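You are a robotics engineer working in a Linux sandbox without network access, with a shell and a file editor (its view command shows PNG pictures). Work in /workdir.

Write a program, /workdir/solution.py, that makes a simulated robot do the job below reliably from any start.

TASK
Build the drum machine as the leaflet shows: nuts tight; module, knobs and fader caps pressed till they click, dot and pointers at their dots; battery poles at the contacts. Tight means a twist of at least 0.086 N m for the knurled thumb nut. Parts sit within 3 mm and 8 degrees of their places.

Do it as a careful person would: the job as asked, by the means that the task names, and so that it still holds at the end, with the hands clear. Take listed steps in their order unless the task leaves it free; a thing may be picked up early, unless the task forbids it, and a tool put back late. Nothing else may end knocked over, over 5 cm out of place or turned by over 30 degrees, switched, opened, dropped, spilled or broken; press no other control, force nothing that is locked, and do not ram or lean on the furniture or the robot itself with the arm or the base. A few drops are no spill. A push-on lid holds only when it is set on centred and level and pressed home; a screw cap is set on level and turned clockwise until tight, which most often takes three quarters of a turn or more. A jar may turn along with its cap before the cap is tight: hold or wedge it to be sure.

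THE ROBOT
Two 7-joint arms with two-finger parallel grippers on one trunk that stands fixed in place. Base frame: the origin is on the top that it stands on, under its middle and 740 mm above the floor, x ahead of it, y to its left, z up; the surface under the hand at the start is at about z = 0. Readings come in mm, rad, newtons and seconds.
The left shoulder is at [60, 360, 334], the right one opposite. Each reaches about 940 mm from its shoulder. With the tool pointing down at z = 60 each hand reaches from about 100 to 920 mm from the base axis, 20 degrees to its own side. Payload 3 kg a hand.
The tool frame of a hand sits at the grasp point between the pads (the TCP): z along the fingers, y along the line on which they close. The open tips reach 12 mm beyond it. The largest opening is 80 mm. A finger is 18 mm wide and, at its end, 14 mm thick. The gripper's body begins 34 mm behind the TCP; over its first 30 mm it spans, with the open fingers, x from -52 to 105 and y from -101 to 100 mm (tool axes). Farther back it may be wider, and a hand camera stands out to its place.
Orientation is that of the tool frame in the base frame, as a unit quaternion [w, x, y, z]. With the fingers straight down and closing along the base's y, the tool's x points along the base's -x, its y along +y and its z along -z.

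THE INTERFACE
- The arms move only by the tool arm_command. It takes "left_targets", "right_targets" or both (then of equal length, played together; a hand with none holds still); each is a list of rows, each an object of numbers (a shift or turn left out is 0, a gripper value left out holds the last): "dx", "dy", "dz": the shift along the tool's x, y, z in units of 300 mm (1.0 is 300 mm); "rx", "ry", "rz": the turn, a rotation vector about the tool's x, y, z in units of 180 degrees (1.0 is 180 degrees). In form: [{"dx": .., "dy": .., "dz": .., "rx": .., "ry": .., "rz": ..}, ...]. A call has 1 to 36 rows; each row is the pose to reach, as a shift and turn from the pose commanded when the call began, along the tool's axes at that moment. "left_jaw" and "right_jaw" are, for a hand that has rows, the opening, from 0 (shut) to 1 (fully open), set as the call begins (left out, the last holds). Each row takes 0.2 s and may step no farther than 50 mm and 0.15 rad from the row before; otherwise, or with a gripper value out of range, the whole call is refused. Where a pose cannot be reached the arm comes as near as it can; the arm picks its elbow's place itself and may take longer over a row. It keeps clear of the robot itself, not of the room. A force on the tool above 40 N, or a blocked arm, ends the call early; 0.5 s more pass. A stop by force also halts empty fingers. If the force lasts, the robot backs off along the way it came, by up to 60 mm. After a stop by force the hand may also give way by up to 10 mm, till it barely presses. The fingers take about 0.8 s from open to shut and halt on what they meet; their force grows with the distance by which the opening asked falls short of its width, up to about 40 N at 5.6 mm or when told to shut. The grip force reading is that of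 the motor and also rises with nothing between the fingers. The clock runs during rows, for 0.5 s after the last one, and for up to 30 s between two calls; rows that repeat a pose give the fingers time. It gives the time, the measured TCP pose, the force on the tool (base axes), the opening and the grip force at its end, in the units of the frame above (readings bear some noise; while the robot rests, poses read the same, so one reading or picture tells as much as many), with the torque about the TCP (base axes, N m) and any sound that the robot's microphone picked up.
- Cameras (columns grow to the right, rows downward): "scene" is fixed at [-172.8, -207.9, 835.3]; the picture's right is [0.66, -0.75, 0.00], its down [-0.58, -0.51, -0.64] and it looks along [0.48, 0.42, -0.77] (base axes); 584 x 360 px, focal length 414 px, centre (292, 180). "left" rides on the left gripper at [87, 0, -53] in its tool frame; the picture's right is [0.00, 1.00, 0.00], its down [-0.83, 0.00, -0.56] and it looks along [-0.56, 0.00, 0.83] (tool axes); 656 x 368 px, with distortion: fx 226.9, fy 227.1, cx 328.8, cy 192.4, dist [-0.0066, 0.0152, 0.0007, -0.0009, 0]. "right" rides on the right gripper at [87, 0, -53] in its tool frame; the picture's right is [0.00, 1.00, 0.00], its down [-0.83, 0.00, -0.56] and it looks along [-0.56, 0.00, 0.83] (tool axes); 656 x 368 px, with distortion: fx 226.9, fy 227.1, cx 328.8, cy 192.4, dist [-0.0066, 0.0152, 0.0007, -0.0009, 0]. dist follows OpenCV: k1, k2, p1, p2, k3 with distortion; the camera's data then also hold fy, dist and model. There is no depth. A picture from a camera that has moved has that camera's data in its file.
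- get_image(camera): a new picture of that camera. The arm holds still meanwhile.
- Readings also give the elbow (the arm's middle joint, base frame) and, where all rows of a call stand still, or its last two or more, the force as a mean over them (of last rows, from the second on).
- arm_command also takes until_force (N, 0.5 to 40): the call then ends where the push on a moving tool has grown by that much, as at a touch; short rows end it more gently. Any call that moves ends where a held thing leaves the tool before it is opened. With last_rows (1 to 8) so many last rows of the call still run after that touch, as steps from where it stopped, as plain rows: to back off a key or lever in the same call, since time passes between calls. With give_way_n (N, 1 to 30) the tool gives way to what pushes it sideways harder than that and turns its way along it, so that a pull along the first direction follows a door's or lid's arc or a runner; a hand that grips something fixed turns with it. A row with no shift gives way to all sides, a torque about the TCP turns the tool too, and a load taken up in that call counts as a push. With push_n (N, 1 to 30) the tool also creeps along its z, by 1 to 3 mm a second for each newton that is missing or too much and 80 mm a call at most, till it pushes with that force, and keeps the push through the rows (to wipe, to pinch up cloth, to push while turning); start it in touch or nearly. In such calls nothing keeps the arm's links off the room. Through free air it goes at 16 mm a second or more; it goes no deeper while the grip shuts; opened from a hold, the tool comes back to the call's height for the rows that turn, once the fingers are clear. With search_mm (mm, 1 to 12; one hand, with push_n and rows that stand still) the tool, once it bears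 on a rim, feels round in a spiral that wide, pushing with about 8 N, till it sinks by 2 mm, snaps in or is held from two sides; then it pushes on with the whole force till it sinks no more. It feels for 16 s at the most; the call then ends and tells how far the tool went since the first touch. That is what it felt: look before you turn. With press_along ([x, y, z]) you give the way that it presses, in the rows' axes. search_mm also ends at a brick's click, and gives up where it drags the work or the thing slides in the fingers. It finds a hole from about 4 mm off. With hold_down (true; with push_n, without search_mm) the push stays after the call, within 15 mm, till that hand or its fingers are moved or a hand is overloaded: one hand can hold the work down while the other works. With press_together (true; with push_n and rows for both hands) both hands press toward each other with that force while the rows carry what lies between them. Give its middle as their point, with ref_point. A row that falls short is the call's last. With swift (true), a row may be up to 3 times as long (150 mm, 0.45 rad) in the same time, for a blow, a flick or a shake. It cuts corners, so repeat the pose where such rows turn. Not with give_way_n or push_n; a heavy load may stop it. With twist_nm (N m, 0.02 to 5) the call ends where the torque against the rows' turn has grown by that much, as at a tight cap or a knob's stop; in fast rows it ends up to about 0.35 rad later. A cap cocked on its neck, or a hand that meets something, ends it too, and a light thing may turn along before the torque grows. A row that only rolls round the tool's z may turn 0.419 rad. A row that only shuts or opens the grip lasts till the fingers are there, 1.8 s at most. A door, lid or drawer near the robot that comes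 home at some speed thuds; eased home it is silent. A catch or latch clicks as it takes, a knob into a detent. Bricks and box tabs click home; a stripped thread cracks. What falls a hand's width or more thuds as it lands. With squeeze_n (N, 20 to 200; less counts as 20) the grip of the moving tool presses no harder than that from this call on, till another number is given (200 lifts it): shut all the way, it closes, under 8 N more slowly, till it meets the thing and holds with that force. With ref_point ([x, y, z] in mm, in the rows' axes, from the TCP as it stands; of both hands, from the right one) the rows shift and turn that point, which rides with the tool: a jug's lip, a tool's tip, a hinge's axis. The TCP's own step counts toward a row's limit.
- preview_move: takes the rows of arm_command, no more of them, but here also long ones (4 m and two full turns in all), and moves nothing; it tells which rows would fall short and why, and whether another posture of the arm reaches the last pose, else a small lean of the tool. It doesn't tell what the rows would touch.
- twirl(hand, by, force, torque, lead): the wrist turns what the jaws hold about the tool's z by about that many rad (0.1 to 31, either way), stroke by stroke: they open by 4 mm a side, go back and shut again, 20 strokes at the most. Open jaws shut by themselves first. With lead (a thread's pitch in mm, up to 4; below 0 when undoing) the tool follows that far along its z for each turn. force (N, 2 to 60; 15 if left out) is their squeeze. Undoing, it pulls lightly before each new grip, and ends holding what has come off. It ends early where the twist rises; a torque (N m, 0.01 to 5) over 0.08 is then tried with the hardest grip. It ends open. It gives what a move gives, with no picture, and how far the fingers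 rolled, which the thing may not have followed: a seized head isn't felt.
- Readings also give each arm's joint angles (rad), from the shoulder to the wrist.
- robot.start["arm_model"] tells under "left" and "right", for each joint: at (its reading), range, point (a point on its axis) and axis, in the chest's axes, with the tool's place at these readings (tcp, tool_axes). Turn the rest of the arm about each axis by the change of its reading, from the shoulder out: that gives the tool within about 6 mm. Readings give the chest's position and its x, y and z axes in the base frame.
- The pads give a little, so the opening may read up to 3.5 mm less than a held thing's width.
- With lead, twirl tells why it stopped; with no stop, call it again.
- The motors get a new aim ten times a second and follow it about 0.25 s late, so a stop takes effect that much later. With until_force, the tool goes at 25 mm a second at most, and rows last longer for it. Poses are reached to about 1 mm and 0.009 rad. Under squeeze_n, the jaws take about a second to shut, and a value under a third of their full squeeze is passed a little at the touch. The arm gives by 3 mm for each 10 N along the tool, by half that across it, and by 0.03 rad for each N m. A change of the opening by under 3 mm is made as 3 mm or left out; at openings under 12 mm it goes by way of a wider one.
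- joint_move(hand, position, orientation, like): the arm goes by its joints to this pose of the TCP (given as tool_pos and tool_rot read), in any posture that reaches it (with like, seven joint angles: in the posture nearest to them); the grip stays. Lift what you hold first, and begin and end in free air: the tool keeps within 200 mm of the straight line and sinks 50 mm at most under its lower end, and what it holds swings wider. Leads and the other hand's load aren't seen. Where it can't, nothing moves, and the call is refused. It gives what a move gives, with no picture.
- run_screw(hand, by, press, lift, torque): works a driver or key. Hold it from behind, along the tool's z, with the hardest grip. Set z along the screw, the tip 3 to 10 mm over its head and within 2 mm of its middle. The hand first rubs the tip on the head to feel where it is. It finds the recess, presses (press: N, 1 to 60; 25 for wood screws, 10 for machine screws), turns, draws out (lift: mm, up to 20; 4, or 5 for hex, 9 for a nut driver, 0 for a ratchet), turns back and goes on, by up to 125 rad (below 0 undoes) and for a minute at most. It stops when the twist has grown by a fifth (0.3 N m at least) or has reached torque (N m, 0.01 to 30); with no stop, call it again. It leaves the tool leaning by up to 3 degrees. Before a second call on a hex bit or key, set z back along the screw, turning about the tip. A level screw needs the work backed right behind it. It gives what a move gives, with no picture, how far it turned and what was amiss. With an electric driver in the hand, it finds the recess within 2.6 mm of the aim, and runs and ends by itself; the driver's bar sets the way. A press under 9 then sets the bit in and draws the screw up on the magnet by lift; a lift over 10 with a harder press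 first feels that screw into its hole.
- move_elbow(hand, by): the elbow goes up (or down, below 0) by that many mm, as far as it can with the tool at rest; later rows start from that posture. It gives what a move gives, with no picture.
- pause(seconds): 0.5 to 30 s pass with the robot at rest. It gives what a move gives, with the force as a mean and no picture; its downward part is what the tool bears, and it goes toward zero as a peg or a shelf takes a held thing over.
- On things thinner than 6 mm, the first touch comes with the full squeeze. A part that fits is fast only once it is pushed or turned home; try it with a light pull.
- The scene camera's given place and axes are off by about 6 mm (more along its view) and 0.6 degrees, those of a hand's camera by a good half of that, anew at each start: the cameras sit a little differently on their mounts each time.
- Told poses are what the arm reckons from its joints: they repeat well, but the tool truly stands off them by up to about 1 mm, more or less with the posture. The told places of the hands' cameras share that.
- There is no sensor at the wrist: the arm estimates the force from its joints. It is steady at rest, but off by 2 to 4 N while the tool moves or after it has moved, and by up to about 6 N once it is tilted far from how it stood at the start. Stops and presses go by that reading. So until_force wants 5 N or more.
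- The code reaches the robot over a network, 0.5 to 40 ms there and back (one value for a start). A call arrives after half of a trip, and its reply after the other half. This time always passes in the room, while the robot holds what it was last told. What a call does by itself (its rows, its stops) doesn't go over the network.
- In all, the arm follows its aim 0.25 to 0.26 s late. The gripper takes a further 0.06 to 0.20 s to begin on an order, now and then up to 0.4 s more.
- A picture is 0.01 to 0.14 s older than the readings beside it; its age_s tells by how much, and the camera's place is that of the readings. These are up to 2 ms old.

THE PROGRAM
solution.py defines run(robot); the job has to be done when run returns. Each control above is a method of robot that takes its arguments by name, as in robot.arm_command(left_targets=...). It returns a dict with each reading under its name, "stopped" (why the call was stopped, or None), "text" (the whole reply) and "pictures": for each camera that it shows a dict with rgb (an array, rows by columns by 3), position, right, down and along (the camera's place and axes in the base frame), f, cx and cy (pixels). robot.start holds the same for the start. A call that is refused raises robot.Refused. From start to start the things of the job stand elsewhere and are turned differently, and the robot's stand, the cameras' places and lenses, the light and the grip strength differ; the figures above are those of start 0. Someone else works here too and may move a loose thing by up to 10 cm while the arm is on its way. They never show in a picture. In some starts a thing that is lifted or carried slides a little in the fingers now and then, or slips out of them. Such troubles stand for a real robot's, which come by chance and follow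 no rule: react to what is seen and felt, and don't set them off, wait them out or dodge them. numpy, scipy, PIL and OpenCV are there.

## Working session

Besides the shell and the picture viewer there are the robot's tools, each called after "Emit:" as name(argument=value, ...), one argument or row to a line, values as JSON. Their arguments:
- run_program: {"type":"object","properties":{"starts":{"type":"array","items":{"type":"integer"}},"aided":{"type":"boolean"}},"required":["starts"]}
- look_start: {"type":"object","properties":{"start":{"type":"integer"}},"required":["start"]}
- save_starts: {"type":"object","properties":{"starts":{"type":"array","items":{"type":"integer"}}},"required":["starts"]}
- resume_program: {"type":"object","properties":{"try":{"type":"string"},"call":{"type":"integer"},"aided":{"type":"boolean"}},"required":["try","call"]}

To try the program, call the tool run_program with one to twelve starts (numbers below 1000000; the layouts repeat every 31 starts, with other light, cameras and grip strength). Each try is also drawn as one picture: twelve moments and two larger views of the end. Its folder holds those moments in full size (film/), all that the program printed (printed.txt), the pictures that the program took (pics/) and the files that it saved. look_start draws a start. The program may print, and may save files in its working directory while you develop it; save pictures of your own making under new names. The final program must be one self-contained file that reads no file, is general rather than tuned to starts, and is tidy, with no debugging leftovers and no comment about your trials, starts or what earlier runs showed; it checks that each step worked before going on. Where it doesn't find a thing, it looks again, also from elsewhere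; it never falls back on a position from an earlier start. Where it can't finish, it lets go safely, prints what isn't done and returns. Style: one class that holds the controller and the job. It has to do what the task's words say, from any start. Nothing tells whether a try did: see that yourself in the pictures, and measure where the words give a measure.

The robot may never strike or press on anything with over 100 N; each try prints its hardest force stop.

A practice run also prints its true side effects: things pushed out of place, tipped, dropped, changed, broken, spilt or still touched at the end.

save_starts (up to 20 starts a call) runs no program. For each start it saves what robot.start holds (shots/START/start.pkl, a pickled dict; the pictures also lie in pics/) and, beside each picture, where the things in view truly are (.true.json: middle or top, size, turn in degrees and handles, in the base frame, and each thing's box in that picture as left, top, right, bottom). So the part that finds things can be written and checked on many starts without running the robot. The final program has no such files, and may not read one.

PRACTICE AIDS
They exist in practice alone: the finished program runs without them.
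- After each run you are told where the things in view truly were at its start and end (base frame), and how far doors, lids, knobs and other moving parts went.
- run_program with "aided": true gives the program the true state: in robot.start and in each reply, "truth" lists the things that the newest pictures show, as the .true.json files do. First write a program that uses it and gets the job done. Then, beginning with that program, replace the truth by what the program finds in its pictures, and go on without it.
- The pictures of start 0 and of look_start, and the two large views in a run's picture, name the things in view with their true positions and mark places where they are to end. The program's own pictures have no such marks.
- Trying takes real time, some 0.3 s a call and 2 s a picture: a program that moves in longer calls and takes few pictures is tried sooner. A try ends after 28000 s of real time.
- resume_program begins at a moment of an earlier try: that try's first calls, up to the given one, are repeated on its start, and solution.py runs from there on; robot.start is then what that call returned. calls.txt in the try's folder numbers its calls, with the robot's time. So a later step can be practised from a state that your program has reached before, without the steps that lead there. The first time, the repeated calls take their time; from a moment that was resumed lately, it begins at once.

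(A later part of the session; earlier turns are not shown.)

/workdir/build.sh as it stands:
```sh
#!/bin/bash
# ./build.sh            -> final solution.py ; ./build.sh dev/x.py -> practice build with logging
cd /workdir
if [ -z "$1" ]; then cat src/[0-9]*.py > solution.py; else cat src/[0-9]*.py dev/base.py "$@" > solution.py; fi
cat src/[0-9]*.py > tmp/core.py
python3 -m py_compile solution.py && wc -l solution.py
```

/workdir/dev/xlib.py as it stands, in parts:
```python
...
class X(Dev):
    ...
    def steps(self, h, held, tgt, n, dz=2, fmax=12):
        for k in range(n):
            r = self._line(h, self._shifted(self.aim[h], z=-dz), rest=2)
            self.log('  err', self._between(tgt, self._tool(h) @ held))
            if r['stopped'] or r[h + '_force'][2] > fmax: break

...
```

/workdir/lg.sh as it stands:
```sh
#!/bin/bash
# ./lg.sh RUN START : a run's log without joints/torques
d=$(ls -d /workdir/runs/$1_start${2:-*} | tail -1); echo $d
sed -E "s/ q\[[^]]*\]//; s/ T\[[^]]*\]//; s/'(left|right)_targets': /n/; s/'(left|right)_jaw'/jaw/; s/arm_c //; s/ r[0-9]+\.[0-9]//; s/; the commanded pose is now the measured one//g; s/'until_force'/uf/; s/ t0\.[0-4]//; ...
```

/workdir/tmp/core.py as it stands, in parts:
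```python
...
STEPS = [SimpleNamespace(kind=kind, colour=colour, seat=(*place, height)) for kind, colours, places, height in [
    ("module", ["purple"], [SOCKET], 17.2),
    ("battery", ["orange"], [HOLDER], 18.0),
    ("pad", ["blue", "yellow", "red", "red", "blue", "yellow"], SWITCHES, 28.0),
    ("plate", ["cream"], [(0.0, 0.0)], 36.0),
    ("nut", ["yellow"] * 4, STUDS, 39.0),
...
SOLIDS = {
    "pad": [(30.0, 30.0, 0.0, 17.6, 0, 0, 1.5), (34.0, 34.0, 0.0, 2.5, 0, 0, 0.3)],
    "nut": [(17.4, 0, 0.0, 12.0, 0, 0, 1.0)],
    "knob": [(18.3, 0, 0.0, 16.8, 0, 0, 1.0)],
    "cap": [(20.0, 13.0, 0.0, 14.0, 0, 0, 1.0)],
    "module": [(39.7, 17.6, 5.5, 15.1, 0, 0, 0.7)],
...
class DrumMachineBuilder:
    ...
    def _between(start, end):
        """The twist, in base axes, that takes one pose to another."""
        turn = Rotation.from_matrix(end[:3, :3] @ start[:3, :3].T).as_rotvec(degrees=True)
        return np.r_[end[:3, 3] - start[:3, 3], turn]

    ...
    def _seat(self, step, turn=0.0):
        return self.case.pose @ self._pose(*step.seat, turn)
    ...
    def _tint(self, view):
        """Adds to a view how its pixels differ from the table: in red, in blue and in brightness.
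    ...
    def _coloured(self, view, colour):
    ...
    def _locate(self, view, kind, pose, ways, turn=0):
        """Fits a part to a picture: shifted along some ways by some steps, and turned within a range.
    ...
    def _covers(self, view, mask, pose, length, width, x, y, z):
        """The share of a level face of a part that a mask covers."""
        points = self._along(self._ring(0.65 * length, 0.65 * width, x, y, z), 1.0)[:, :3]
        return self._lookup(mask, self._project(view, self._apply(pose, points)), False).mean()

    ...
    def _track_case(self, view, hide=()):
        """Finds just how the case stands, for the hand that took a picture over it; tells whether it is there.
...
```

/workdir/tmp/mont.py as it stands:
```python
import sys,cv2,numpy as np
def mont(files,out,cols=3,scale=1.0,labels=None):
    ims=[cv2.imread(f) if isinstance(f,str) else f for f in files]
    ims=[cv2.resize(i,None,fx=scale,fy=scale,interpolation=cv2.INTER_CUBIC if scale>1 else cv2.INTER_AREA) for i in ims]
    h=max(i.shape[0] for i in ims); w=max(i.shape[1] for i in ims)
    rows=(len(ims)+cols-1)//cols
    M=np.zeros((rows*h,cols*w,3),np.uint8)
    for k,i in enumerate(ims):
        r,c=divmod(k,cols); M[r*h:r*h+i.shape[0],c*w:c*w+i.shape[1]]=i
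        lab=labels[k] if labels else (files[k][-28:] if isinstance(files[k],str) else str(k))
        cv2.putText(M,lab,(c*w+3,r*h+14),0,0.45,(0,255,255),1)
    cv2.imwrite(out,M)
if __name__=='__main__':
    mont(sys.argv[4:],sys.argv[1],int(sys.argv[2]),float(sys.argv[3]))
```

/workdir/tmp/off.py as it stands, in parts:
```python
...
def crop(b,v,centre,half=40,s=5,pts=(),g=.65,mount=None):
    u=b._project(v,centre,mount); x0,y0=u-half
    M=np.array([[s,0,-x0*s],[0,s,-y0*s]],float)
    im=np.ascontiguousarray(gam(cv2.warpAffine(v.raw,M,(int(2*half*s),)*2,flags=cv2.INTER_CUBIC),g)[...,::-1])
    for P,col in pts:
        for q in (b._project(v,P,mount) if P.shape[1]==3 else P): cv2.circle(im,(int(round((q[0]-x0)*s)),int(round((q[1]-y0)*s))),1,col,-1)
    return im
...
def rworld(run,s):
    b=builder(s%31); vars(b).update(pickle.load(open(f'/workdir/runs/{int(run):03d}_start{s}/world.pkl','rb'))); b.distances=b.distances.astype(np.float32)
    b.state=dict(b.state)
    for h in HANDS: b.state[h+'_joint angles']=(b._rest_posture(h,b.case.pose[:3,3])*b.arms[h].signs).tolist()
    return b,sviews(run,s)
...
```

```bash
cd /workdir && cat src/68_stray.py | sed -n 1,153p; cat tmp/off.py; cat tmp/t90.py
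```

```text
    # ------------------------------------------------------------------ parts that have fallen

    def _middle(self, part):
        """The middle of a part, or of the plate's handle."""
        _, _, foot, top, x, y, _ = SOLIDS[part.kind][part.kind == "plate"]
        return self._apply(part.pose, (x, y, (foot + top) / 2))

    def _standing(self, part):
        """The pose that a part would have if it stood upright on the table where it is."""
        pose = self._pose(*self._middle(part)[:2], 0.0, np.degrees(np.arctan2(*part.pose[1::-1, 0])))
        return pose @ self._pose(*np.negative(SOLIDS[part.kind][part.kind == "plate"][4:6]))

    def _fitted(self):
        """The parts on the case that the plate does not cover."""
        covered = ("module", "battery") * any(step.kind == "plate" for step in self.done)
        return [self._thing(*self._sort(step), self._seat(step)) for step in self.done if step.kind not in covered]

    def _unexplained(self, view, colour, part=None):
        """The patches of a colour that no known thing, other than a given part, accounts for."""
        known = [hull for other in self.loose + self._fitted() if other.colour == colour and other is not part
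                 for hull in self._hulls(other.kind, other.pose)]
        return self._blobs(self._tint(view), colour, ~self._paint(view, known, grow=2), filled=0.25)

    def _suspects(self, view, sort):
        """Where a view may show a part of some sort, on the table or on the case; the likeliest first."""
        case = self._paint(view, self._hulls("case", self.case.pose, BULK))
        matches = [self._match(view, blob, sort[0], 30.0 * self._lookup(case, blob.middle, False))
                   for blob in self._unexplained(view, sort[1])]
        parts = [self._thing(*sort, pose, cover) for cover, pose in matches if cover > 0.3]
        return sorted((part for part in parts if self._mapped(part) < 60), key=lambda part: -part.score)[:3]

    def _find_plate(self, view):
        """The loose plate, however it lies, from its pale patch in a picture; or None."""
        fits = []
        for blob, level in product(self._blobs(self._tint(view), "cream"), (3.0, 30.0, 50.0)):
            outline = np.float32([self._backproject(view, pixel, level)[:2] for pixel in blob.hull])
            middle, sides, yaw = cv2.minAreaRect(outline)
            if 150 < min(sides) and max(sides) < 260:
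                fits += [self._fit(self._part_shots(view, "plate"), self._pose(*middle, level - 3, yaw + turn), np.eye(6),
                                   (9, 6, 4, 3, 2, 2), stiffness=0.1) for turn in range(0, 360, 90)]
        best = max(fits, key=lambda fit: fit.matched, default=None)
        return self._thing("plate", "cream", best.pose, best.share) if best and best.share > 0.6 else None

    def _examine(self, part):
        """Fits a part that may lie anyhow to its outline from three sides; tells whether it is there."""
        middle = self._middle(part)
        ways = self._ring(2, 0)[:, :2].T
        outlines = []
        for view in self._circle(HANDS, self._pose(*middle[:2]), 3):
            blobs = [blob for blob in self._unexplained(view, part.colour, part)
                     if np.linalg.norm(self._backproject(view, blob.middle, middle[2]) - middle) < 30]
            if blobs:
                largest = max(blobs, key=lambda blob: blob.area)
                pieces = [blob.hull for blob in blobs if blob is largest or part.kind == "module"]
                outlines.append((view, (np.vstack(pieces) @ ways).max(0) + 1.0))
        if len(outlines) < 2:
            return False
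        inside = self._apply(np.linalg.inv(part.pose), middle)
        corners = self._corners(*SOLIDS[part.kind]) - inside
        firm = 0.1 if self._aloft(part) else 1.0

        def misses(twist, start):
            """Marks and shadows only cut into an outline, and on the table a part lies on a face."""
            points = self._apply(self._twisted(start, twist), corners)
            beyond = np.concatenate([(self._project(view, points) @ ways).max(0) - reach for view, reach in outlines])
            lift = points[:, 2].min() - np.clip(points[:, 2].min(), 0, SOLIDS[part.kind][0][2] if firm == 1 else 60)
            return np.r_[np.where(beyond > 0, np.log1p(np.abs(beyond)), beyond), np.tile([*firm * twist[3:5] / 4, lift], 3)]

        turns = np.array([[0, 0, 0], [180, 0, 0], [90, 0, 0], [0, 90, 0]])
        starts = [self._pose(*middle, yaw) @ self._twisted(np.eye(4), np.r_[0, 0, 0, turn])
                  for turn in turns for yaw in range(0, 360, 45)]
        fit, start = min(((least_squares(misses, np.zeros(6), loss="soft_l1", args=(start,), max_nfev=30), start)
                          for start in starts), key=lambda pair: pair[0].cost)
        if np.abs(fit.fun).mean() > 1.3:
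            return False
        part.pose = self._twisted(start, fit.x) @ self._pose(*-inside)
        part.astray, part.doubts = True, 0
        if not self._aloft(part):
            self._confirm([view for view, _ in outlines], part)
        return True

    def _confirm(self, views, part):
        """Takes a part to stand upright if most of some pictures show that."""
        copies = [self._thing(*self._sort(part), part.pose) for _ in views]
        upright = [copy for view, copy in zip(views, copies) if self._measure(view, copy)]
        part.astray = 2 * len(upright) < len(views)
        if not part.astray:
            part.pose, part.measured, part.doubts = upright[0].pose, True, 0

    def _look_closer(self, parts):
        """Maps what stands round some parts that no hand can get at."""
        self._relent()
        for part in parts:
            part.doubts += 1
        for part in parts:
            views = self._circle(HANDS, self._pose(*self._middle(part)[:2]), 4)
            self._carve(views)
            if part.kind != "plate" and not part.astray:
                self._confirm(views, part)

    def _aloft(self, part):
        """Whether a part lies on the case, or on something else that is not the table."""
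        points = self._outline("plate", part.pose) if part.kind == "plate" else self._middle(part)[None]
        return bool(self._distance(self.case, points * [1, 1, 0] + [0, 0, 20]).min() < 0 or points[:, 2].min() > 27)

    def _under(self, part):
        """What a hand that takes a part has to come close to."""
        return [part, self.case] if self._aloft(part) else [part]

    def _tipping(self, part, pinch):
        """The tool's lean at which a fallen part is best set down from a pinch, and what that costs.

        A part on its head is to come on its side, any other on its foot or head. It is tipped on the
        way that it went before, and never stood on its end.
        """
        length, width = SOLIDS[part.kind][0][:2]
        upright = abs(part.pose[2, 2])
        on_head = upright > 0.9 and not self._aloft(part)
        onward = (part.pose @ pinch.grip)[:3, 1] @ part.axis * (not 0.35 < upright < 0.9)
        costs = {}
        for end in LEANS[1:]:
            rises = np.abs(self._down(0, 0, 0, 0, end) @ np.linalg.inv(pinch.grip))[2]
            costs[end] = (14 * (rises[2] if on_head else 1 - rises[2] ** 2) + 8 * rises[0] * (0 < width < length)
                          - 6 * onward * np.clip((end - pinch.lean) / 60, -1, 1) + abs(end) / 40)
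        return min(costs.items(), key=lambda pair: pair[1])

    def _right(self, part):
        """Takes a fallen part off the case, or tips it over on to its next side."""
        if part.kind != "plate" and not self._examine(part):
            part.astray, part.doubts = False, part.doubts + 1
            if self._aloft(part):
                self._forget(part)
            return
        if not (part.astray or self._aloft(part)):
            return
        pinches = self._pinches(part)
        for pinch in pinches:
            pinch.end, cost = self._tipping(part, pinch)
            pinch.cost += cost
        pick = self._cheapest(self._reachable(part, pinches, 6))
        if not pick:
            self._look_closer([part])
            raise self.Trouble(f"neither hand can get hold of the fallen {part.kind}")
        if part.astray:
            self._view_from(pick)
        elif not self._hover(pick):
            return
        self._pick_up(pick)
        turn = pick.pinch.end - pick.pinch.lean
        axis = [0, np.sign(turn), 0] if abs(turn) > 40 else part.axis @ self.aim[pick.hand][:3, :3]
        self._put_aside(pick.hand, pick.pinch.end)
        part.axis = self.aim[pick.hand][:3, :3] @ axis
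import sys,pickle,numpy as np,cv2
sys.path.insert(0,'/workdir/tmp')
from types import SimpleNamespace as NS
from core import *
from mont import mont
np.set_printoptions(precision=2, suppress=True, linewidth=220)
def builder(start=5,cls=DrumMachineBuilder):
    st=pickle.load(open(f'/workdir/shots/{start}/start.pkl','rb'))
    return cls(NS(start=st))
def blur(v):
    w=NS(**vars(v)); w.raw=v.rgb; w.rgb=cv2.GaussianBlur(v.rgb.astype(np.float32),(0,0),.6); w.light=cv2.GaussianBlur((v.rgb.astype(np.float32)/255)**2.2,(0,0),.6); return w
def views(run):
    import glob
    d=glob.glob(f'/workdir/runs/{int(run):03d}_*')[0]
    return [blur(v) for v in pickle.load(open(d+'/pics.pkl','rb'))]
def oldview(p):
    T=np.eye(4); T[:3,3],T[:3,:3]=p[p['cam']+'_pose']
    return blur(NS(camera=p['cam'],rgb=p['rgb'],centre=np.array(p['position'],float),axes=np.stack([p['right'],p['down'],p['along']],1),focal=np.array([p['f'],p.get('fy',p['f'])]),middle=np.array([p['cx'],p['cy']]),dist=np.array(p.get('dist',np.zeros(5))),tool=T,width=p[p['cam']+'_w'],tag=p['tag']))
def gam(im,g=0.65): return (255*(np.clip(im,0,255)/255.)**g).astype(np.uint8)
def crop(b,v,centre,half=40,s=5,pts=(),g=.65,mount=None):
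    u=b._project(v,centre,mount); x0,y0=u-half
    M=np.array([[s,0,-x0*s],[0,s,-y0*s]],float)
    im=np.ascontiguousarray(gam(cv2.warpAffine(v.raw,M,(int(2*half*s),)*2,flags=cv2.INTER_CUBIC),g)[...,::-1])
    for P,col in pts:
        for q in (b._project(v,P,mount) if P.shape[1]==3 else P): cv2.circle(im,(int(round((q[0]-x0)*s)),int(round((q[1]-y0)*s))),1,col,-1)
    return im
def ortho(b,v,pose,box,s=4,z=0,g=.65):
    x0,x1,y0,y1=box
    X,Y=np.meshgrid(x0+(np.arange(int((x1-x0)*s))+.5)/s,y1-(np.arange(int((y1-y0)*s))+.5)/s)
    uv=b._project(v,b._apply(pose,np.stack([X,Y,np.full_like(X,z)],-1))).astype(np.float32)
    return np.ascontiguousarray(gam(cv2.remap(v.raw,uv[...,0],uv[...,1],cv2.INTER_CUBIC),g)[...,::-1])
def sh(b,p): return f"{p[:3,3]} y{b._yaw(p):.2f} t{np.degrees(np.arccos(min(1,abs(p[2,2])))):.1f}"
def sviews(run,s):
    return [blur(v) for v in pickle.load(open(f'/workdir/runs/{int(run):03d}_start{s}/pics.pkl','rb'))]
import glob
def world(s):
    d=sorted(glob.glob(f'/workdir/runs/0[23][07-9]_start{s}/world.pkl'))[-1]
    b=builder(s); vars(b).update(pickle.load(open(d,'rb'))); b.distances=b.distances.astype(np.float32)
    V=[blur(v) for v in pickle.load(open(d.replace('world','pics'),'rb'))]
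    b.state=dict(b.state)
    for h in HANDS: b.state[h+'_joint angles']=(b._rest_posture(h,b.case.pose[:3,3])*b.arms[h].signs).tolist()
    return b,V
import os
_world=world
def world(s,fresh=False):
    b,V=_world(s); f=f'/workdir/tmp/map{s}.pkl'
    if fresh or not os.path.exists(f):
        b.solid[:]=True; b._carve(V[:-4]); pickle.dump((np.packbits(b.solid),b.distances.astype(np.float16)),open(f,'wb'))
    so,d=pickle.load(open(f,'rb')); b.solid=np.unpackbits(so)[:b.solid.size].reshape(b.solid.shape)>0; b.distances=d.astype(np.float32)
    return b,V

import json,re
class Lazy:
    def __init__(s,d):
        s.files=sorted([f for f in glob.glob(d+'/pics/*.png') if not os.path.basename(f).startswith('000')],key=lambda f:int(os.path.basename(f).split('_')[0]))
        if os.path.exists(d+'/meta.pkl'): s.meta=pickle.load(open(d+'/meta.pkl','rb'))
        else:
            s.meta=[]; w={'l':80.,'r':80.}; case=pickle.load(open(d+'/world.pkl','rb'))['case'].pose
            for l in open(d+'/log.txt'):
                m=re.match(r' +#\d+ \S+ ([lr]) \{.* w([-\d.]+) g',l)
                if m: w[m[1]]=float(m[2])
                m=re.match(r' +#\d+ pic (\d+) (\w+) (.*)',l)
                if m:
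                    p=json.load(open(s.files[int(m[1])][:-3]+'json')); ax=np.stack([p['right'],p['down'],p['along']],1)
                    T=np.eye(4); T[:3,:3]=ax@np.array([[0,1,0],[-.829,0,-.559],[-.559,0,.829]]); T[:3,3]=p['position']-T[:3,:3]@CAMERA
                    s.meta.append(NS(camera=m[2],centre=np.array(p['position']),axes=ax,focal=np.array([p['f'],p['fy']]),middle=np.array([p['cx'],p['cy']]),dist=np.array(p['dist'],float),tool=T,width=w[m[2][0]],tag=m[3],index=int(m[1]),case=case,loose=[],done=0,truth=None))
    def __len__(s): return len(s.meta)
    def __getitem__(s,i):
        if isinstance(i,slice): return [s[k] for k in range(*i.indices(len(s)))]
        v=NS(**vars(s.meta[i])); v.rgb=cv2.imread(s.files[s.meta[i].index])[...,::-1].copy(); return blur(v)
_sviews=sviews
def sviews(run,s):
    d=f'/workdir/runs/{int(run):03d}_start{s}'
    return _sviews(run,s) if int(run)<36 else Lazy(d)
def rworld(run,s):
    b=builder(s%31); vars(b).update(pickle.load(open(f'/workdir/runs/{int(run):03d}_start{s}/world.pkl','rb'))); b.distances=b.distances.astype(np.float32)
    b.state=dict(b.state)
    for h in HANDS: b.state[h+'_joint angles']=(b._rest_posture(h,b.case.pose[:3,3])*b.arms[h].signs).tolist()
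    return b,sviews(run,s)
_world2=world
def world(s,fresh=False):
    """the newest survey of a layout"""
    ds=[d for d in sorted(glob.glob('/workdir/runs/*_start*/world.pkl')) if int(d.split('/')[-2].split('start')[1])%31==s and int(d.split('/')[-2][:3])>=36]
    if not ds: return _world2(s,fresh)
    r,st=ds[-1].split('/')[-2].split('_start'); b,V=rworld(r,int(st)); b.runid=(r,st)
    return b,V[:16]
def resurvey(s,fresh=False):
    """a layout's survey worked out anew from its pictures (cached)"""
    b,V=world(s); f=f'/workdir/tmp/re{s}.pkl'
    if fresh or not os.path.exists(f):
        W=[v for v in V if v.tag=='survey' and v.centre[2]>400][:12]
        b.loose=[b._thing('plate','cream',p.pose) for p in b.loose if p.kind=='plate']
        for p in b._parts_in(W):
            if sum(b._sort(p)==b._sort(o) for o in b.loose)<STOCK[b._sort(p)]: b.loose.append(p)
        b.solid[:]=True; b._carve(W); pickle.dump((b.loose,np.packbits(b.solid),b.distances.astype(np.float16)),open(f,'wb'))
    b.loose,so,d=pickle.load(open(f,'rb')); b.solid=np.unpackbits(so)[:b.solid.size].reshape(b.solid.shape)>0; b.distances=d.astype(np.float32)
    return b,V
from off import *
ims=[]
for a in sys.argv[2:]:
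    s,i=map(int,a.split(':')); b,V=rworld(int(sys.argv[1]),s); v=V[i]
    if v.held: c=(v.tool@v.held[1])[:3,3]+[0,0,12]
    else:
        print('no held'); c=v.tool[:3,3]
    im=crop(b,v,c,half=36,s=5.5,g=.7)[:396,:396]; cv2.putText(im,f'{s}:{i} {v.tag}',(3,14),0,.45,(255,255,255)); ims.append(im)
n=min(4,len(ims)); ims+= [np.zeros_like(ims[0])]*(-len(ims)%n)
cv2.imwrite('/workdir/tmp/a.png',np.vstack([np.hstack(ims[i:i+n]) for i in range(0,len(ims),n)]))
```

```bash
cd /workdir && ./lg.sh 046 188 | awk '/^STEP 1 /{f=1} /^STEP 2 /{f=0} f' | cut -c1-190 | head -50 | tail -32
```

```text
 #91 pic 25 right grasp battery
 fit 2 2 [464.7 275.94 -0.02] y-26.2 d [0.05 0.08 -0.02 0. 0. 0. ] 48 0.87
 HELD [-0.15 0.32 21.62] y-0.0
 #92 r {n2} -> [464.6 276.1 96.4] y-26.2 F[0.7, 1.2, -3.8] w25.3 g25.8 t160 
 #93 joint r {} -> [436.4 276. 96. ] y60.3 F[2.4, -0.9, -2.2] w25.3 g25.7 t163 
 #94 joint r {} -> [348.7 318.7 96.8] y-90.4 t0.5 F[3.3, 0.0, -0.5] w25.3 g25.5 t168 
 #95 r {n1} -> [348.7 318.7 96.7] y-90.4 t0.5 F[3.5, 0.0, -0.4] w25.3 g26.0 t169 
 #96 pic 26 right seat battery
 fit 2 2 [348.89 318.65 74.97] y-90.4 d [-0.02 0. 0.39 0. 0. 0. ] 50 0.88
 HOLD battery [0.48 -0. -0.11 0. -0. 0. ]
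 fit 2 3 [319.95 284.38 0. ] y-90.0 d [0.6 -1.11 0. 0. 0. 0.18] 210 0.78
 fit 1 6 [319.89 284.48 0.28] y-90.2 d [-0.06 0.1 0.28 -0.04 0.07 -0.17] 156 0.92
 #97 r {uf: 12, n4} -> [348.9 317.6 54.1] y-90.4 t0.5 F[2.0, 0.7, -1.9] w25.3 g26.4 t172 
 #98 r {n3} -> [349. 317.8 53.4] y-90.4 F[3.1, 0.8, -1.3] w25.3 g25.8 t173 
 ALIGNED [-0.1 0.06 0.55 -0.31 0.01 0.18]
 #99 r {uf: 9, n7} -> [349.2 318. 43.6] y-90.4 t0.5 F[1.0, 1.7, 0.2] w25.3 g26.4 t175 STOP stopped in row 7 (right hand): TOUCH 
 #100 r {'push_n': 8, 'search_mm': 3, n3} -> [349.1 316.6 39.8] y-90.0 F[1.9, -1.4, -0.4] w25.3 g25.9 t182 STOP stopped in row 3 (right hand): it sank and bears again, or is held from two si
 INSERTED battery foot-rest -0.2 off [0.2 -1.26 -0.15 0.06 0.07 0.22]
 #101 r {n1, jaw: 29.1} -> [349.7 316.5 39.7] y-90.0 F[5.6, 1.3, -1.5] w28.8 g0.0 t183 
 #102 r {n4} -> [348.7 316.5 97.2] y-90.0 F[2.1, -0.4, -0.8] w29.3 g0.1 t184 
 #103 pic 27 right verify battery
 fit 2 3 [319.44 283.28 0. ] y-90.0 d [-0.45 -1.2 0. 0. 0. 0.17] 227 0.76
 fit 1 6 [319.42 283.36 0.22] y-90.1 d [-0.02 0.08 0.22 0.02 0.08 -0.13] 179 0.92
 fit 2 3 [348.62 316.57 17.76] y-89.7 d [0.59 -0. 1.07 0. -0. 0.42] 88 0.8
 ONSEAT battery None
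 TRUTH drum machine case [319.0, 284.0, 26.0] -90.0 0 [0.0, 52.0]
 TRUTH square battery [349.0, 316.0, 27.0] -90.0 0 [18.0, 35.0]
TROUBLE attempt the battery does not sit right @ ['_verify', '_verify', '_misgive']
STEP 1 battery orange t184 real 244 call 103
REGRIP
 #104 joint r {} -> [348.9 316.6 97. ] y89.9 F[1.5, 0.6, -1.0] w29.3 g0.1 t189 
 #105 r {n1} -> [348.9 316.6 96.9] y90.0 F[1.4, 0.7, -1.1] w29.3 g0.0 t190 
```

```bash
cd /workdir && cat > tmp/t100.py <<'E'
from off import *
b,V=rworld(46,188)
step=STEPS[1]
ims=[]
for i in (27,28,31):
    v=V[i]; 
    v2=b._develop(v) if hasattr(b,'_develop') else v
    print([k for k in vars(v)])
    break
E
grep -n '_snap' -A32 src/40_vision.py | sed -n 1,60p; cat tmp/t99.py | head -30
```

```text
3:    def _snap(self, camera):
4-        picture = self.robot.get_image(camera=camera)["pictures"][camera]
5-        rgb = picture["rgb"].astype(np.float32)
6-        view = SimpleNamespace(
7-            camera=camera, rgb=cv2.GaussianBlur(rgb, (0, 0), 0.6),
8-            light=cv2.GaussianBlur((rgb / 255) ** GAMMA, (0, 0), 0.6),
9-            centre=np.array(picture["position"], float),
10-            axes=np.stack([picture["right"], picture["down"], picture["along"]], 1),
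11-            focal=np.array([picture["f"], picture.get("fy", picture["f"])]),
12-            middle=np.array([picture["cx"], picture["cy"]]),
13-            dist=np.array(picture.get("dist", np.zeros(5)), float), tool=None, width=0.0)
14-        if camera in HANDS:
15-            view.tool, view.width = self._tool(camera), self.state[camera + "_width"]
16-        return view
17-
18-    def _eye(self, view, mount=None):
19-        """Place and axes of a view's camera, corrected by how it sits on its mount."""
20-        mount = self.mount[view.camera] if mount is None else mount
21-        return view.centre + view.axes @ mount[:3], view.axes @ cv2.Rodrigues(np.radians(mount[3:]))[0]
22-
23-    def _project(self, view, points, mount=None):
24-        """Pixels of points; those behind or far beside the camera land far outside the picture."""
25-        centre, axes = self._eye(view, mount)
26-        local = (np.asarray(points) - centre) @ axes
27-        depth = np.maximum(local[..., 2], 1.0)
28-        x, y = local[..., 0] / depth, local[..., 1] / depth
29-        k1, k2, p1, p2, k3 = view.dist
30-        square = np.minimum(x * x + y * y, 3.2)
31-        gain = 1 + square * (k1 + square * (k2 + square * k3))
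32-        near = square < 3.2
33-        bent = np.stack([x * gain + near * (2 * p1 * x * y + p2 * (square + 2 * x * x)),
34-                         y * gain + near * (2 * p2 * x * y + p1 * (square + 2 * y * y))], -1)
35-        return np.clip(bent * view.focal + view.middle, -5000, 5000)
from off import *
import sys
for run,s in [('042',126),('042',124),('042',134),('042',136),('041',117),('041',121),('041',101),('041',119)]:
    b,V=rworld(run,s); out=[]
    for k in V.meta:
        if not (k.tag.startswith('seat') and k.held and k.held[0]!='plate' and k.tool[2,3]<130): continue
        v=V[k.index]; b.case.pose=v.case; b.done=b.steps[:v.done]; b.mount[v.camera]=v.mount
        if v.done>2 and v.done<8: continue
        if np.linalg.norm(v.tool[:2,3]-v.case[:2,3])>130: continue
        shots=b._case_shots(v,b._hulls(v.held[0],v.tool@v.held[1]))
        level=b._pose(*v.case[:2,3],0,b._yaw(v.case))
        f=b._fit(shots,level,ON_TABLE,(7,4,2,2))
        F=np.diag([1,1,.75,.2,.2,1])
        g=b._fit(shots[:1],f.pose,F,(2,2),stiffness=2.)
        h=b._fit(shots[:1],f.pose,F,(4,3,2,2),stiffness=2.)
        out.append((f.share,g.share,h.share))
        if f.share<.55 or g.share<.6: print(s,k.index,k.tag,v.camera,'q5 %.1f'%v.joints[v.camera][4],'%.2f %.2f %.2f'%out[-1],g.matched,h.matched,b._between(f.pose,g.pose),b._between(g.pose,h.pose))
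    print(s,len(out),np.min(out,0),np.median(out,0))
```

```bash
cd /workdir && cat src/50_survey.py && sed -n 1,75p src/48_find.py
```

```text
    # ------------------------------------------------------------------ survey

    def _rise(self):
        """Takes both hands from where they start to a height that clears all that stands about."""
        for hand in HANDS:
            x, _, z = self.aim[hand][:3, 3]
            self._line(hand, self._shifted(self.aim[hand], x=min(0, 590 - x), z=max(0, 370 - z)), rest=0)

    def _take_over(self, hand, point):
        """Gets the other arm out of the way of work at a point."""
        self._park(self._other(hand), point)

    def _survey(self):
        """Maps the room, finds the kit and calibrates both cameras."""
        self._rise()
        views = []
        for hand in HANDS:
            self._take_over(hand, np.array([320.0, 60.0]))
            views += filter(None, [self._look(hand, x, y) for x, y in SURVEY_SPOTS[hand]])
        self.case = self._find_large("case", views)
        if not self.case:
            raise self.Trouble("the case is not to be seen")
        self._carve(views)
        for hand in reversed(HANDS):
            self._calibrate(hand, [view for view in views if view.camera == hand])
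        self.loose = list(filter(None, [self._find_large("plate", views)]))
        for part in self._parts_in(views):
            if sum(self._sort(part) == self._sort(other) for other in self.loose) < STOCK[self._sort(part)]:
                self.loose.append(part)
        self.solid[:] = True
        self._carve(views)

    def _calibrate(self, hand, views):
        """Finds how a hand's camera sits on its mount, from several sides of the empty case.

        The board is found in each picture by itself first; then one mount has to explain them all.
        """
        def misses(values):
            placed = self._apply(self._twisted(self.case.pose, values[:3] @ ON_TABLE), points)
            return np.concatenate([values[3:] * np.repeat([0.1, 1.0], 3)]
                                  + [(self._project(view, placed, values[3:]) - pixels).ravel() for view, pixels in seen])

        views = [view for view in views if self._showing(view, self.case.pose) > 0.4] + self._circle([hand], self.case.pose, 3)
        shots = [self._case_shots(view)[0] for view in views]
        ways = list(zip(np.eye(3), (range(-14, 15, 2), range(-14, 15, 2), (-6, 0, 6))))
        fits = [self._fit([shot], self._hunt([shot], self.case.pose, ways), np.eye(6), (5, 3, 2, 2), stiffness=0.1)
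                for shot in shots]
        points = self._board_edges()[::8, :3]
        seen = [(view, self._project(view, self._apply(fit.pose, points))) for view, fit in zip(views, fits) if fit.share > 0.65]
        rough = least_squares(misses, np.zeros(9), loss="soft_l1").x
        fit = self._fit(shots, self._twisted(self.case.pose, rough[:3] @ ON_TABLE), ON_TABLE, (3, 2, 2), rough[3:])
        if len(seen) < 3 or fit.share < 0.65:
            raise self.Trouble(f"the {hand} camera's pictures of the case do not agree")
        self.case.pose, self.mount[hand] = fit.pose, fit.mount

    def _circle(self, hands, pose, count):
        """Close pictures of a place on the table, from sides that lie far apart."""
        goals = []
        for hand, yaw, (x, y) in product(hands, range(0, 360, 45), [(0, 0), (70, 0), (-70, 0), (0, 70), (0, -70)]):
            goal = self._reach(hand, [pose @ self._down(x, y, 115, yaw)], near=self._joints(hand),
                               other_joints=self._rest_posture(self._other(hand), pose[:3, 3]))
            if goal:
                goal.cost += np.hypot(x, y) / 100 + 2 * (hand in self.parked) + max(SWING_GAP - goal.gap, 0) / 4
                goals.append(goal)
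        views = []
        for _ in range(min(count + 3, len(goals))):
            goal, *goals = sorted(goals, key=lambda goal: goal.cost)
            with suppress(self.Trouble):
                views.append(self._view_from(goal))
            if len(views) == count:
                break
            for other in goals:
                other.cost += 1.5 * (1 + goal.pose[:3, 0] @ other.pose[:3, 0]) ** 2 + 2 * (other.hand != goal.hand)
        if not views:
            raise self.Trouble("no camera can get close enough")
        return views

    def _view_from(self, goal):
        """Takes a hand to a goal and gives its camera's picture from there, once it is at rest."""
        self._take_over(goal.hand, goal.pose[:3, 3])
        self._travel(goal)
        self._play(goal.hand, [self.aim[goal.hand]])
        return self._snap(goal.hand)

    # ------------------------------------------------------------------ finding things

    def _tint(self, view):
        """Adds to a view how its pixels differ from the table: in red, in blue and in brightness.

        The three are logarithms, and the first two, taken against green, give hue and saturation.
        """
        if hasattr(view, "tint"):
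            return view
        logs = np.log(view.rgb + 6)
        tint = np.dstack([logs[..., 0] - logs[..., 1], logs[..., 2] - logs[..., 1], logs.mean(2)])
        if view.camera not in self.table_tint:
            counts, reds, blues = np.histogram2d(tint[..., 0].ravel(), tint[..., 1].ravel(), 40,
                                                 [(-0.35, 0.02), (-0.6, -0.1)])
            red, blue = np.unravel_index(ndimage.gaussian_filter(counts, 1.5).argmax(), counts.shape)
            like = np.hypot(tint[..., 0] - reds[red], tint[..., 1] - blues[blue]) < 0.07
            self.table_tint[view.camera] = np.median(tint[like], 0)
        view.tint = tint = tint - self.table_tint[view.camera]
        view.fingers = self._finger_mask(view)
        like = np.hypot(tint[..., 0], tint[..., 1]) < 0.09
        if like.mean() > 0.1:
            tint[..., 2] -= np.median(tint[like, 2])
        cast = np.minimum(tint[..., :2] @ SHADOW_CAST, -0.24 * tint[..., 2]).clip(0, 0.3)
        tint[..., :2] -= cast[..., None] * SHADOW_CAST
        view.saturation = np.hypot(tint[..., 0], tint[..., 1])
        view.hue = np.degrees(np.arctan2(tint[..., 1], tint[..., 0]))
        view.table = (view.saturation < 0.09) & (np.abs(tint[..., 2] + 0.3) < 0.95) & ~view.fingers
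        view.table = cv2.medianBlur(view.table.astype(np.uint8), 3) > 0
        return view

    def _coloured(self, view, colour):
        if colour == "black":
            grey = (view.saturation < 0.3) & ~view.table & ~view.fingers
            return ndimage.binary_dilation(grey & (view.tint[..., 2] < -0.2), iterations=3, mask=grey)
        low, high, least = COLOURS[colour]
        mask = ((view.hue - low) % 360 < high - low) & (view.saturation > least) & ~view.fingers
        if colour == "cream":
            return mask & (view.saturation < 0.35) & (view.tint[..., 2] > 0.1)
        return mask & ~self._coloured(view, "red") if colour == "orange" else mask

    def _blobs(self, view, colour, shown=True, filled=0.6):
        """The patches of a colour, each with its convex outline and the share of table around it."""
        size = int(np.clip(2 * view.focal[0] / view.centre[2], 1, 4))
        kernel = cv2.getStructuringElement(cv2.MORPH_ELLIPSE, (2 * size + 1,) * 2)
        mask = cv2.morphologyEx((self._coloured(view, colour) & shown).astype(np.uint8), cv2.MORPH_CLOSE, kernel)
        mask = cv2.morphologyEx(mask, cv2.MORPH_OPEN, cv2.getStructuringElement(cv2.MORPH_CROSS, (3, 3)))
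        for contour in cv2.findContours(mask, cv2.RETR_LIST, cv2.CHAIN_APPROX_SIMPLE)[0]:
            hull = cv2.convexHull(contour)[:, 0].astype(np.float32)
            area = cv2.contourArea(hull)
            if area > 14 and -cv2.contourArea(contour, oriented=True) > filled * area:
                moments = cv2.moments(hull)
                middle = np.array([moments["m10"], moments["m01"]]) / moments["m00"]
                rim = self._along(np.c_[hull - middle, np.zeros(len(hull))], 2.0)[:, :2]
                rim += rim / np.linalg.norm(rim, axis=1, keepdims=True) * (2.5 + size)
                free = self._lookup(view.table, middle + rim, False).mean()
                yield SimpleNamespace(hull=hull, area=area, middle=middle, free=free)

    def _match(self, view, blob, kind, level=0.0):
        """The pose in which a part that stands at some level covers a patch best, and how well."""
        corners = self._corners(*SOLIDS[kind])
        inside = corners.mean(0)
        place = self._backproject(view, blob.middle, level + inside[2])
        best = 0.0, None
        for yaw in range(0, SYMMETRY[kind] or 1, 6):
            pose = self._pose(yaw=yaw)
            pose[:3, 3] = place - pose[:3, :3] @ inside
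            hull = cv2.convexHull(self._project(view, self._apply(pose, corners)).astype(np.float32))
            area = cv2.contourArea(hull)
            if not 0.35 < blob.area / max(area, 1) < 2.2:
                break
            common = cv2.intersectConvexConvex(hull, blob.hull)[0]
            best = max(best, (common / (area + blob.area - common), pose), key=lambda pair: pair[0])
        return best

    def _sightings(self, view, sorts=STOCK):
```

```bash
cd /workdir && ./build.sh dev/xlib.py dev/full.py && cat > tmp/t100.py <<'E'
from off import *
import collections
R=collections.defaultdict(list); ims=[]
for run,s in [('046',188),('046',155),('046',165),('046',171),('042',126),('042',124),('042',134),('042',136),('041',117),('041',121),('041',101),('041',119)]:
    b,V=rworld(run,s)
    for k in V.meta:
        if not k.tag.startswith('verify'): continue
        v=V[k.index]; b.case.pose=v.case; b.mount[v.camera]=v.mount
        kind=k.tag.split()[1]
        if kind=='plate': continue
        b.done=b.steps[:v.done]
        b._find_case=lambda h:None
        b._track_case(v)
        st=min((t for t in STEPS if t.kind==kind),key=lambda t:np.linalg.norm(b._seat(t)[:2,3]-v.tool[:2,3]))
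        ways = [(np.eye(3)[2], np.arange(-2, 7, 0.5)), (v.tool[:3, 1], np.arange(-2, 2.5, 0.5))]
        fit = b._locate(v, kind, b._seat(st), ways, 360 if kind == "knob" else 24)
        length, width, _, top, x, y, _ = SOLIDS[kind][0]
        c = b._covers(v, b._coloured(b._tint(v), st.colour), fit.pose, length, width, x, y, top)
        R[kind+' '+st.colour].append((c,fit.share))
        if c<.55 or fit.share<.55:
            print(run,s,k.index,kind,st.colour,'col %.2f share %.2f'%(c,fit.share),b._between(b._seat(st),fit.pose))
            im=crop(b,v,b._seat(st)[:3,3]+[0,0,15],half=50,s=3,g=.8)[:300,:300]; cv2.putText(im,f'{s}:{k.index} {c:.2f} {fit.share:.2f}',(3,14),0,.45,(255,255,255)); ims.append(im)
for k,v in R.items():
    v=np.array(v); print(k,len(v),'col',np.sort(v[:,0])[:4],'share',np.sort(v[:,1])[:4])
ims=ims[:15]
n=min(5,len(ims)); ims+= [np.zeros_like(ims[0])]*(-len(ims)%n)
cv2.imwrite('/workdir/tmp/a.png',np.vstack([np.hstack(ims[i:i+n]) for i in range(0,len(ims),n)]))
E
cd tmp && python3 t100.py
```

```text
2471 solution.py
046 188 27 battery orange col 0.34 share 0.80 [ 0.09 -0.   -0.43  0.   -0.    0.42]
046 171 75 nut yellow col 1.00 share 0.33 [ 1.49 -1.49  4.93  0.    0.    0.  ]
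046 171 76 nut yellow col 0.00 share 0.00 [-1.41 -1.42 -2.    0.    0.    0.  ]
041 117 38 pad red col 1.00 share 0.55 [1.18 3.12 2.11 0.   0.   0.38]
041 117 68 pad blue col 1.00 share 0.50 [0.08 0.21 3.04 0.   0.   0.15]
041 101 28 battery orange col 0.53 share 1.00 [ 0.8  -0.01 -0.29 -0.    0.   -0.48]
module purple 12 col [0.86 0.86 0.88 0.88] share [1. 1. 1. 1.]
battery orange 14 col [0.34 0.53 0.57 0.71] share [0.66 0.8  0.84 0.89]
pad red 25 col [0.99 1.   1.   1.  ] share [0.55 0.67 0.72 0.72]
pad blue 24 col [1. 1. 1. 1.] share [0.5  0.59 0.72 0.75]
pad yellow 30 col [1. 1. 1. 1.] share [0.66 0.75 0.77 0.77]
nut yellow 48 col [0. 1. 1. 1.] share [0.   0.33 0.87 0.89]
knob black 16 col [0.71 0.83 0.83 0.88] share [0.92 0.92 0.92 0.92]
knob teal 18 col [0.88 0.88 0.88 0.92] share [0.92 0.92 0.94 0.94]
cap orange 16 col [0.62 0.93 0.93 0.95] share [0.94 0.96 0.96 0.96]
```

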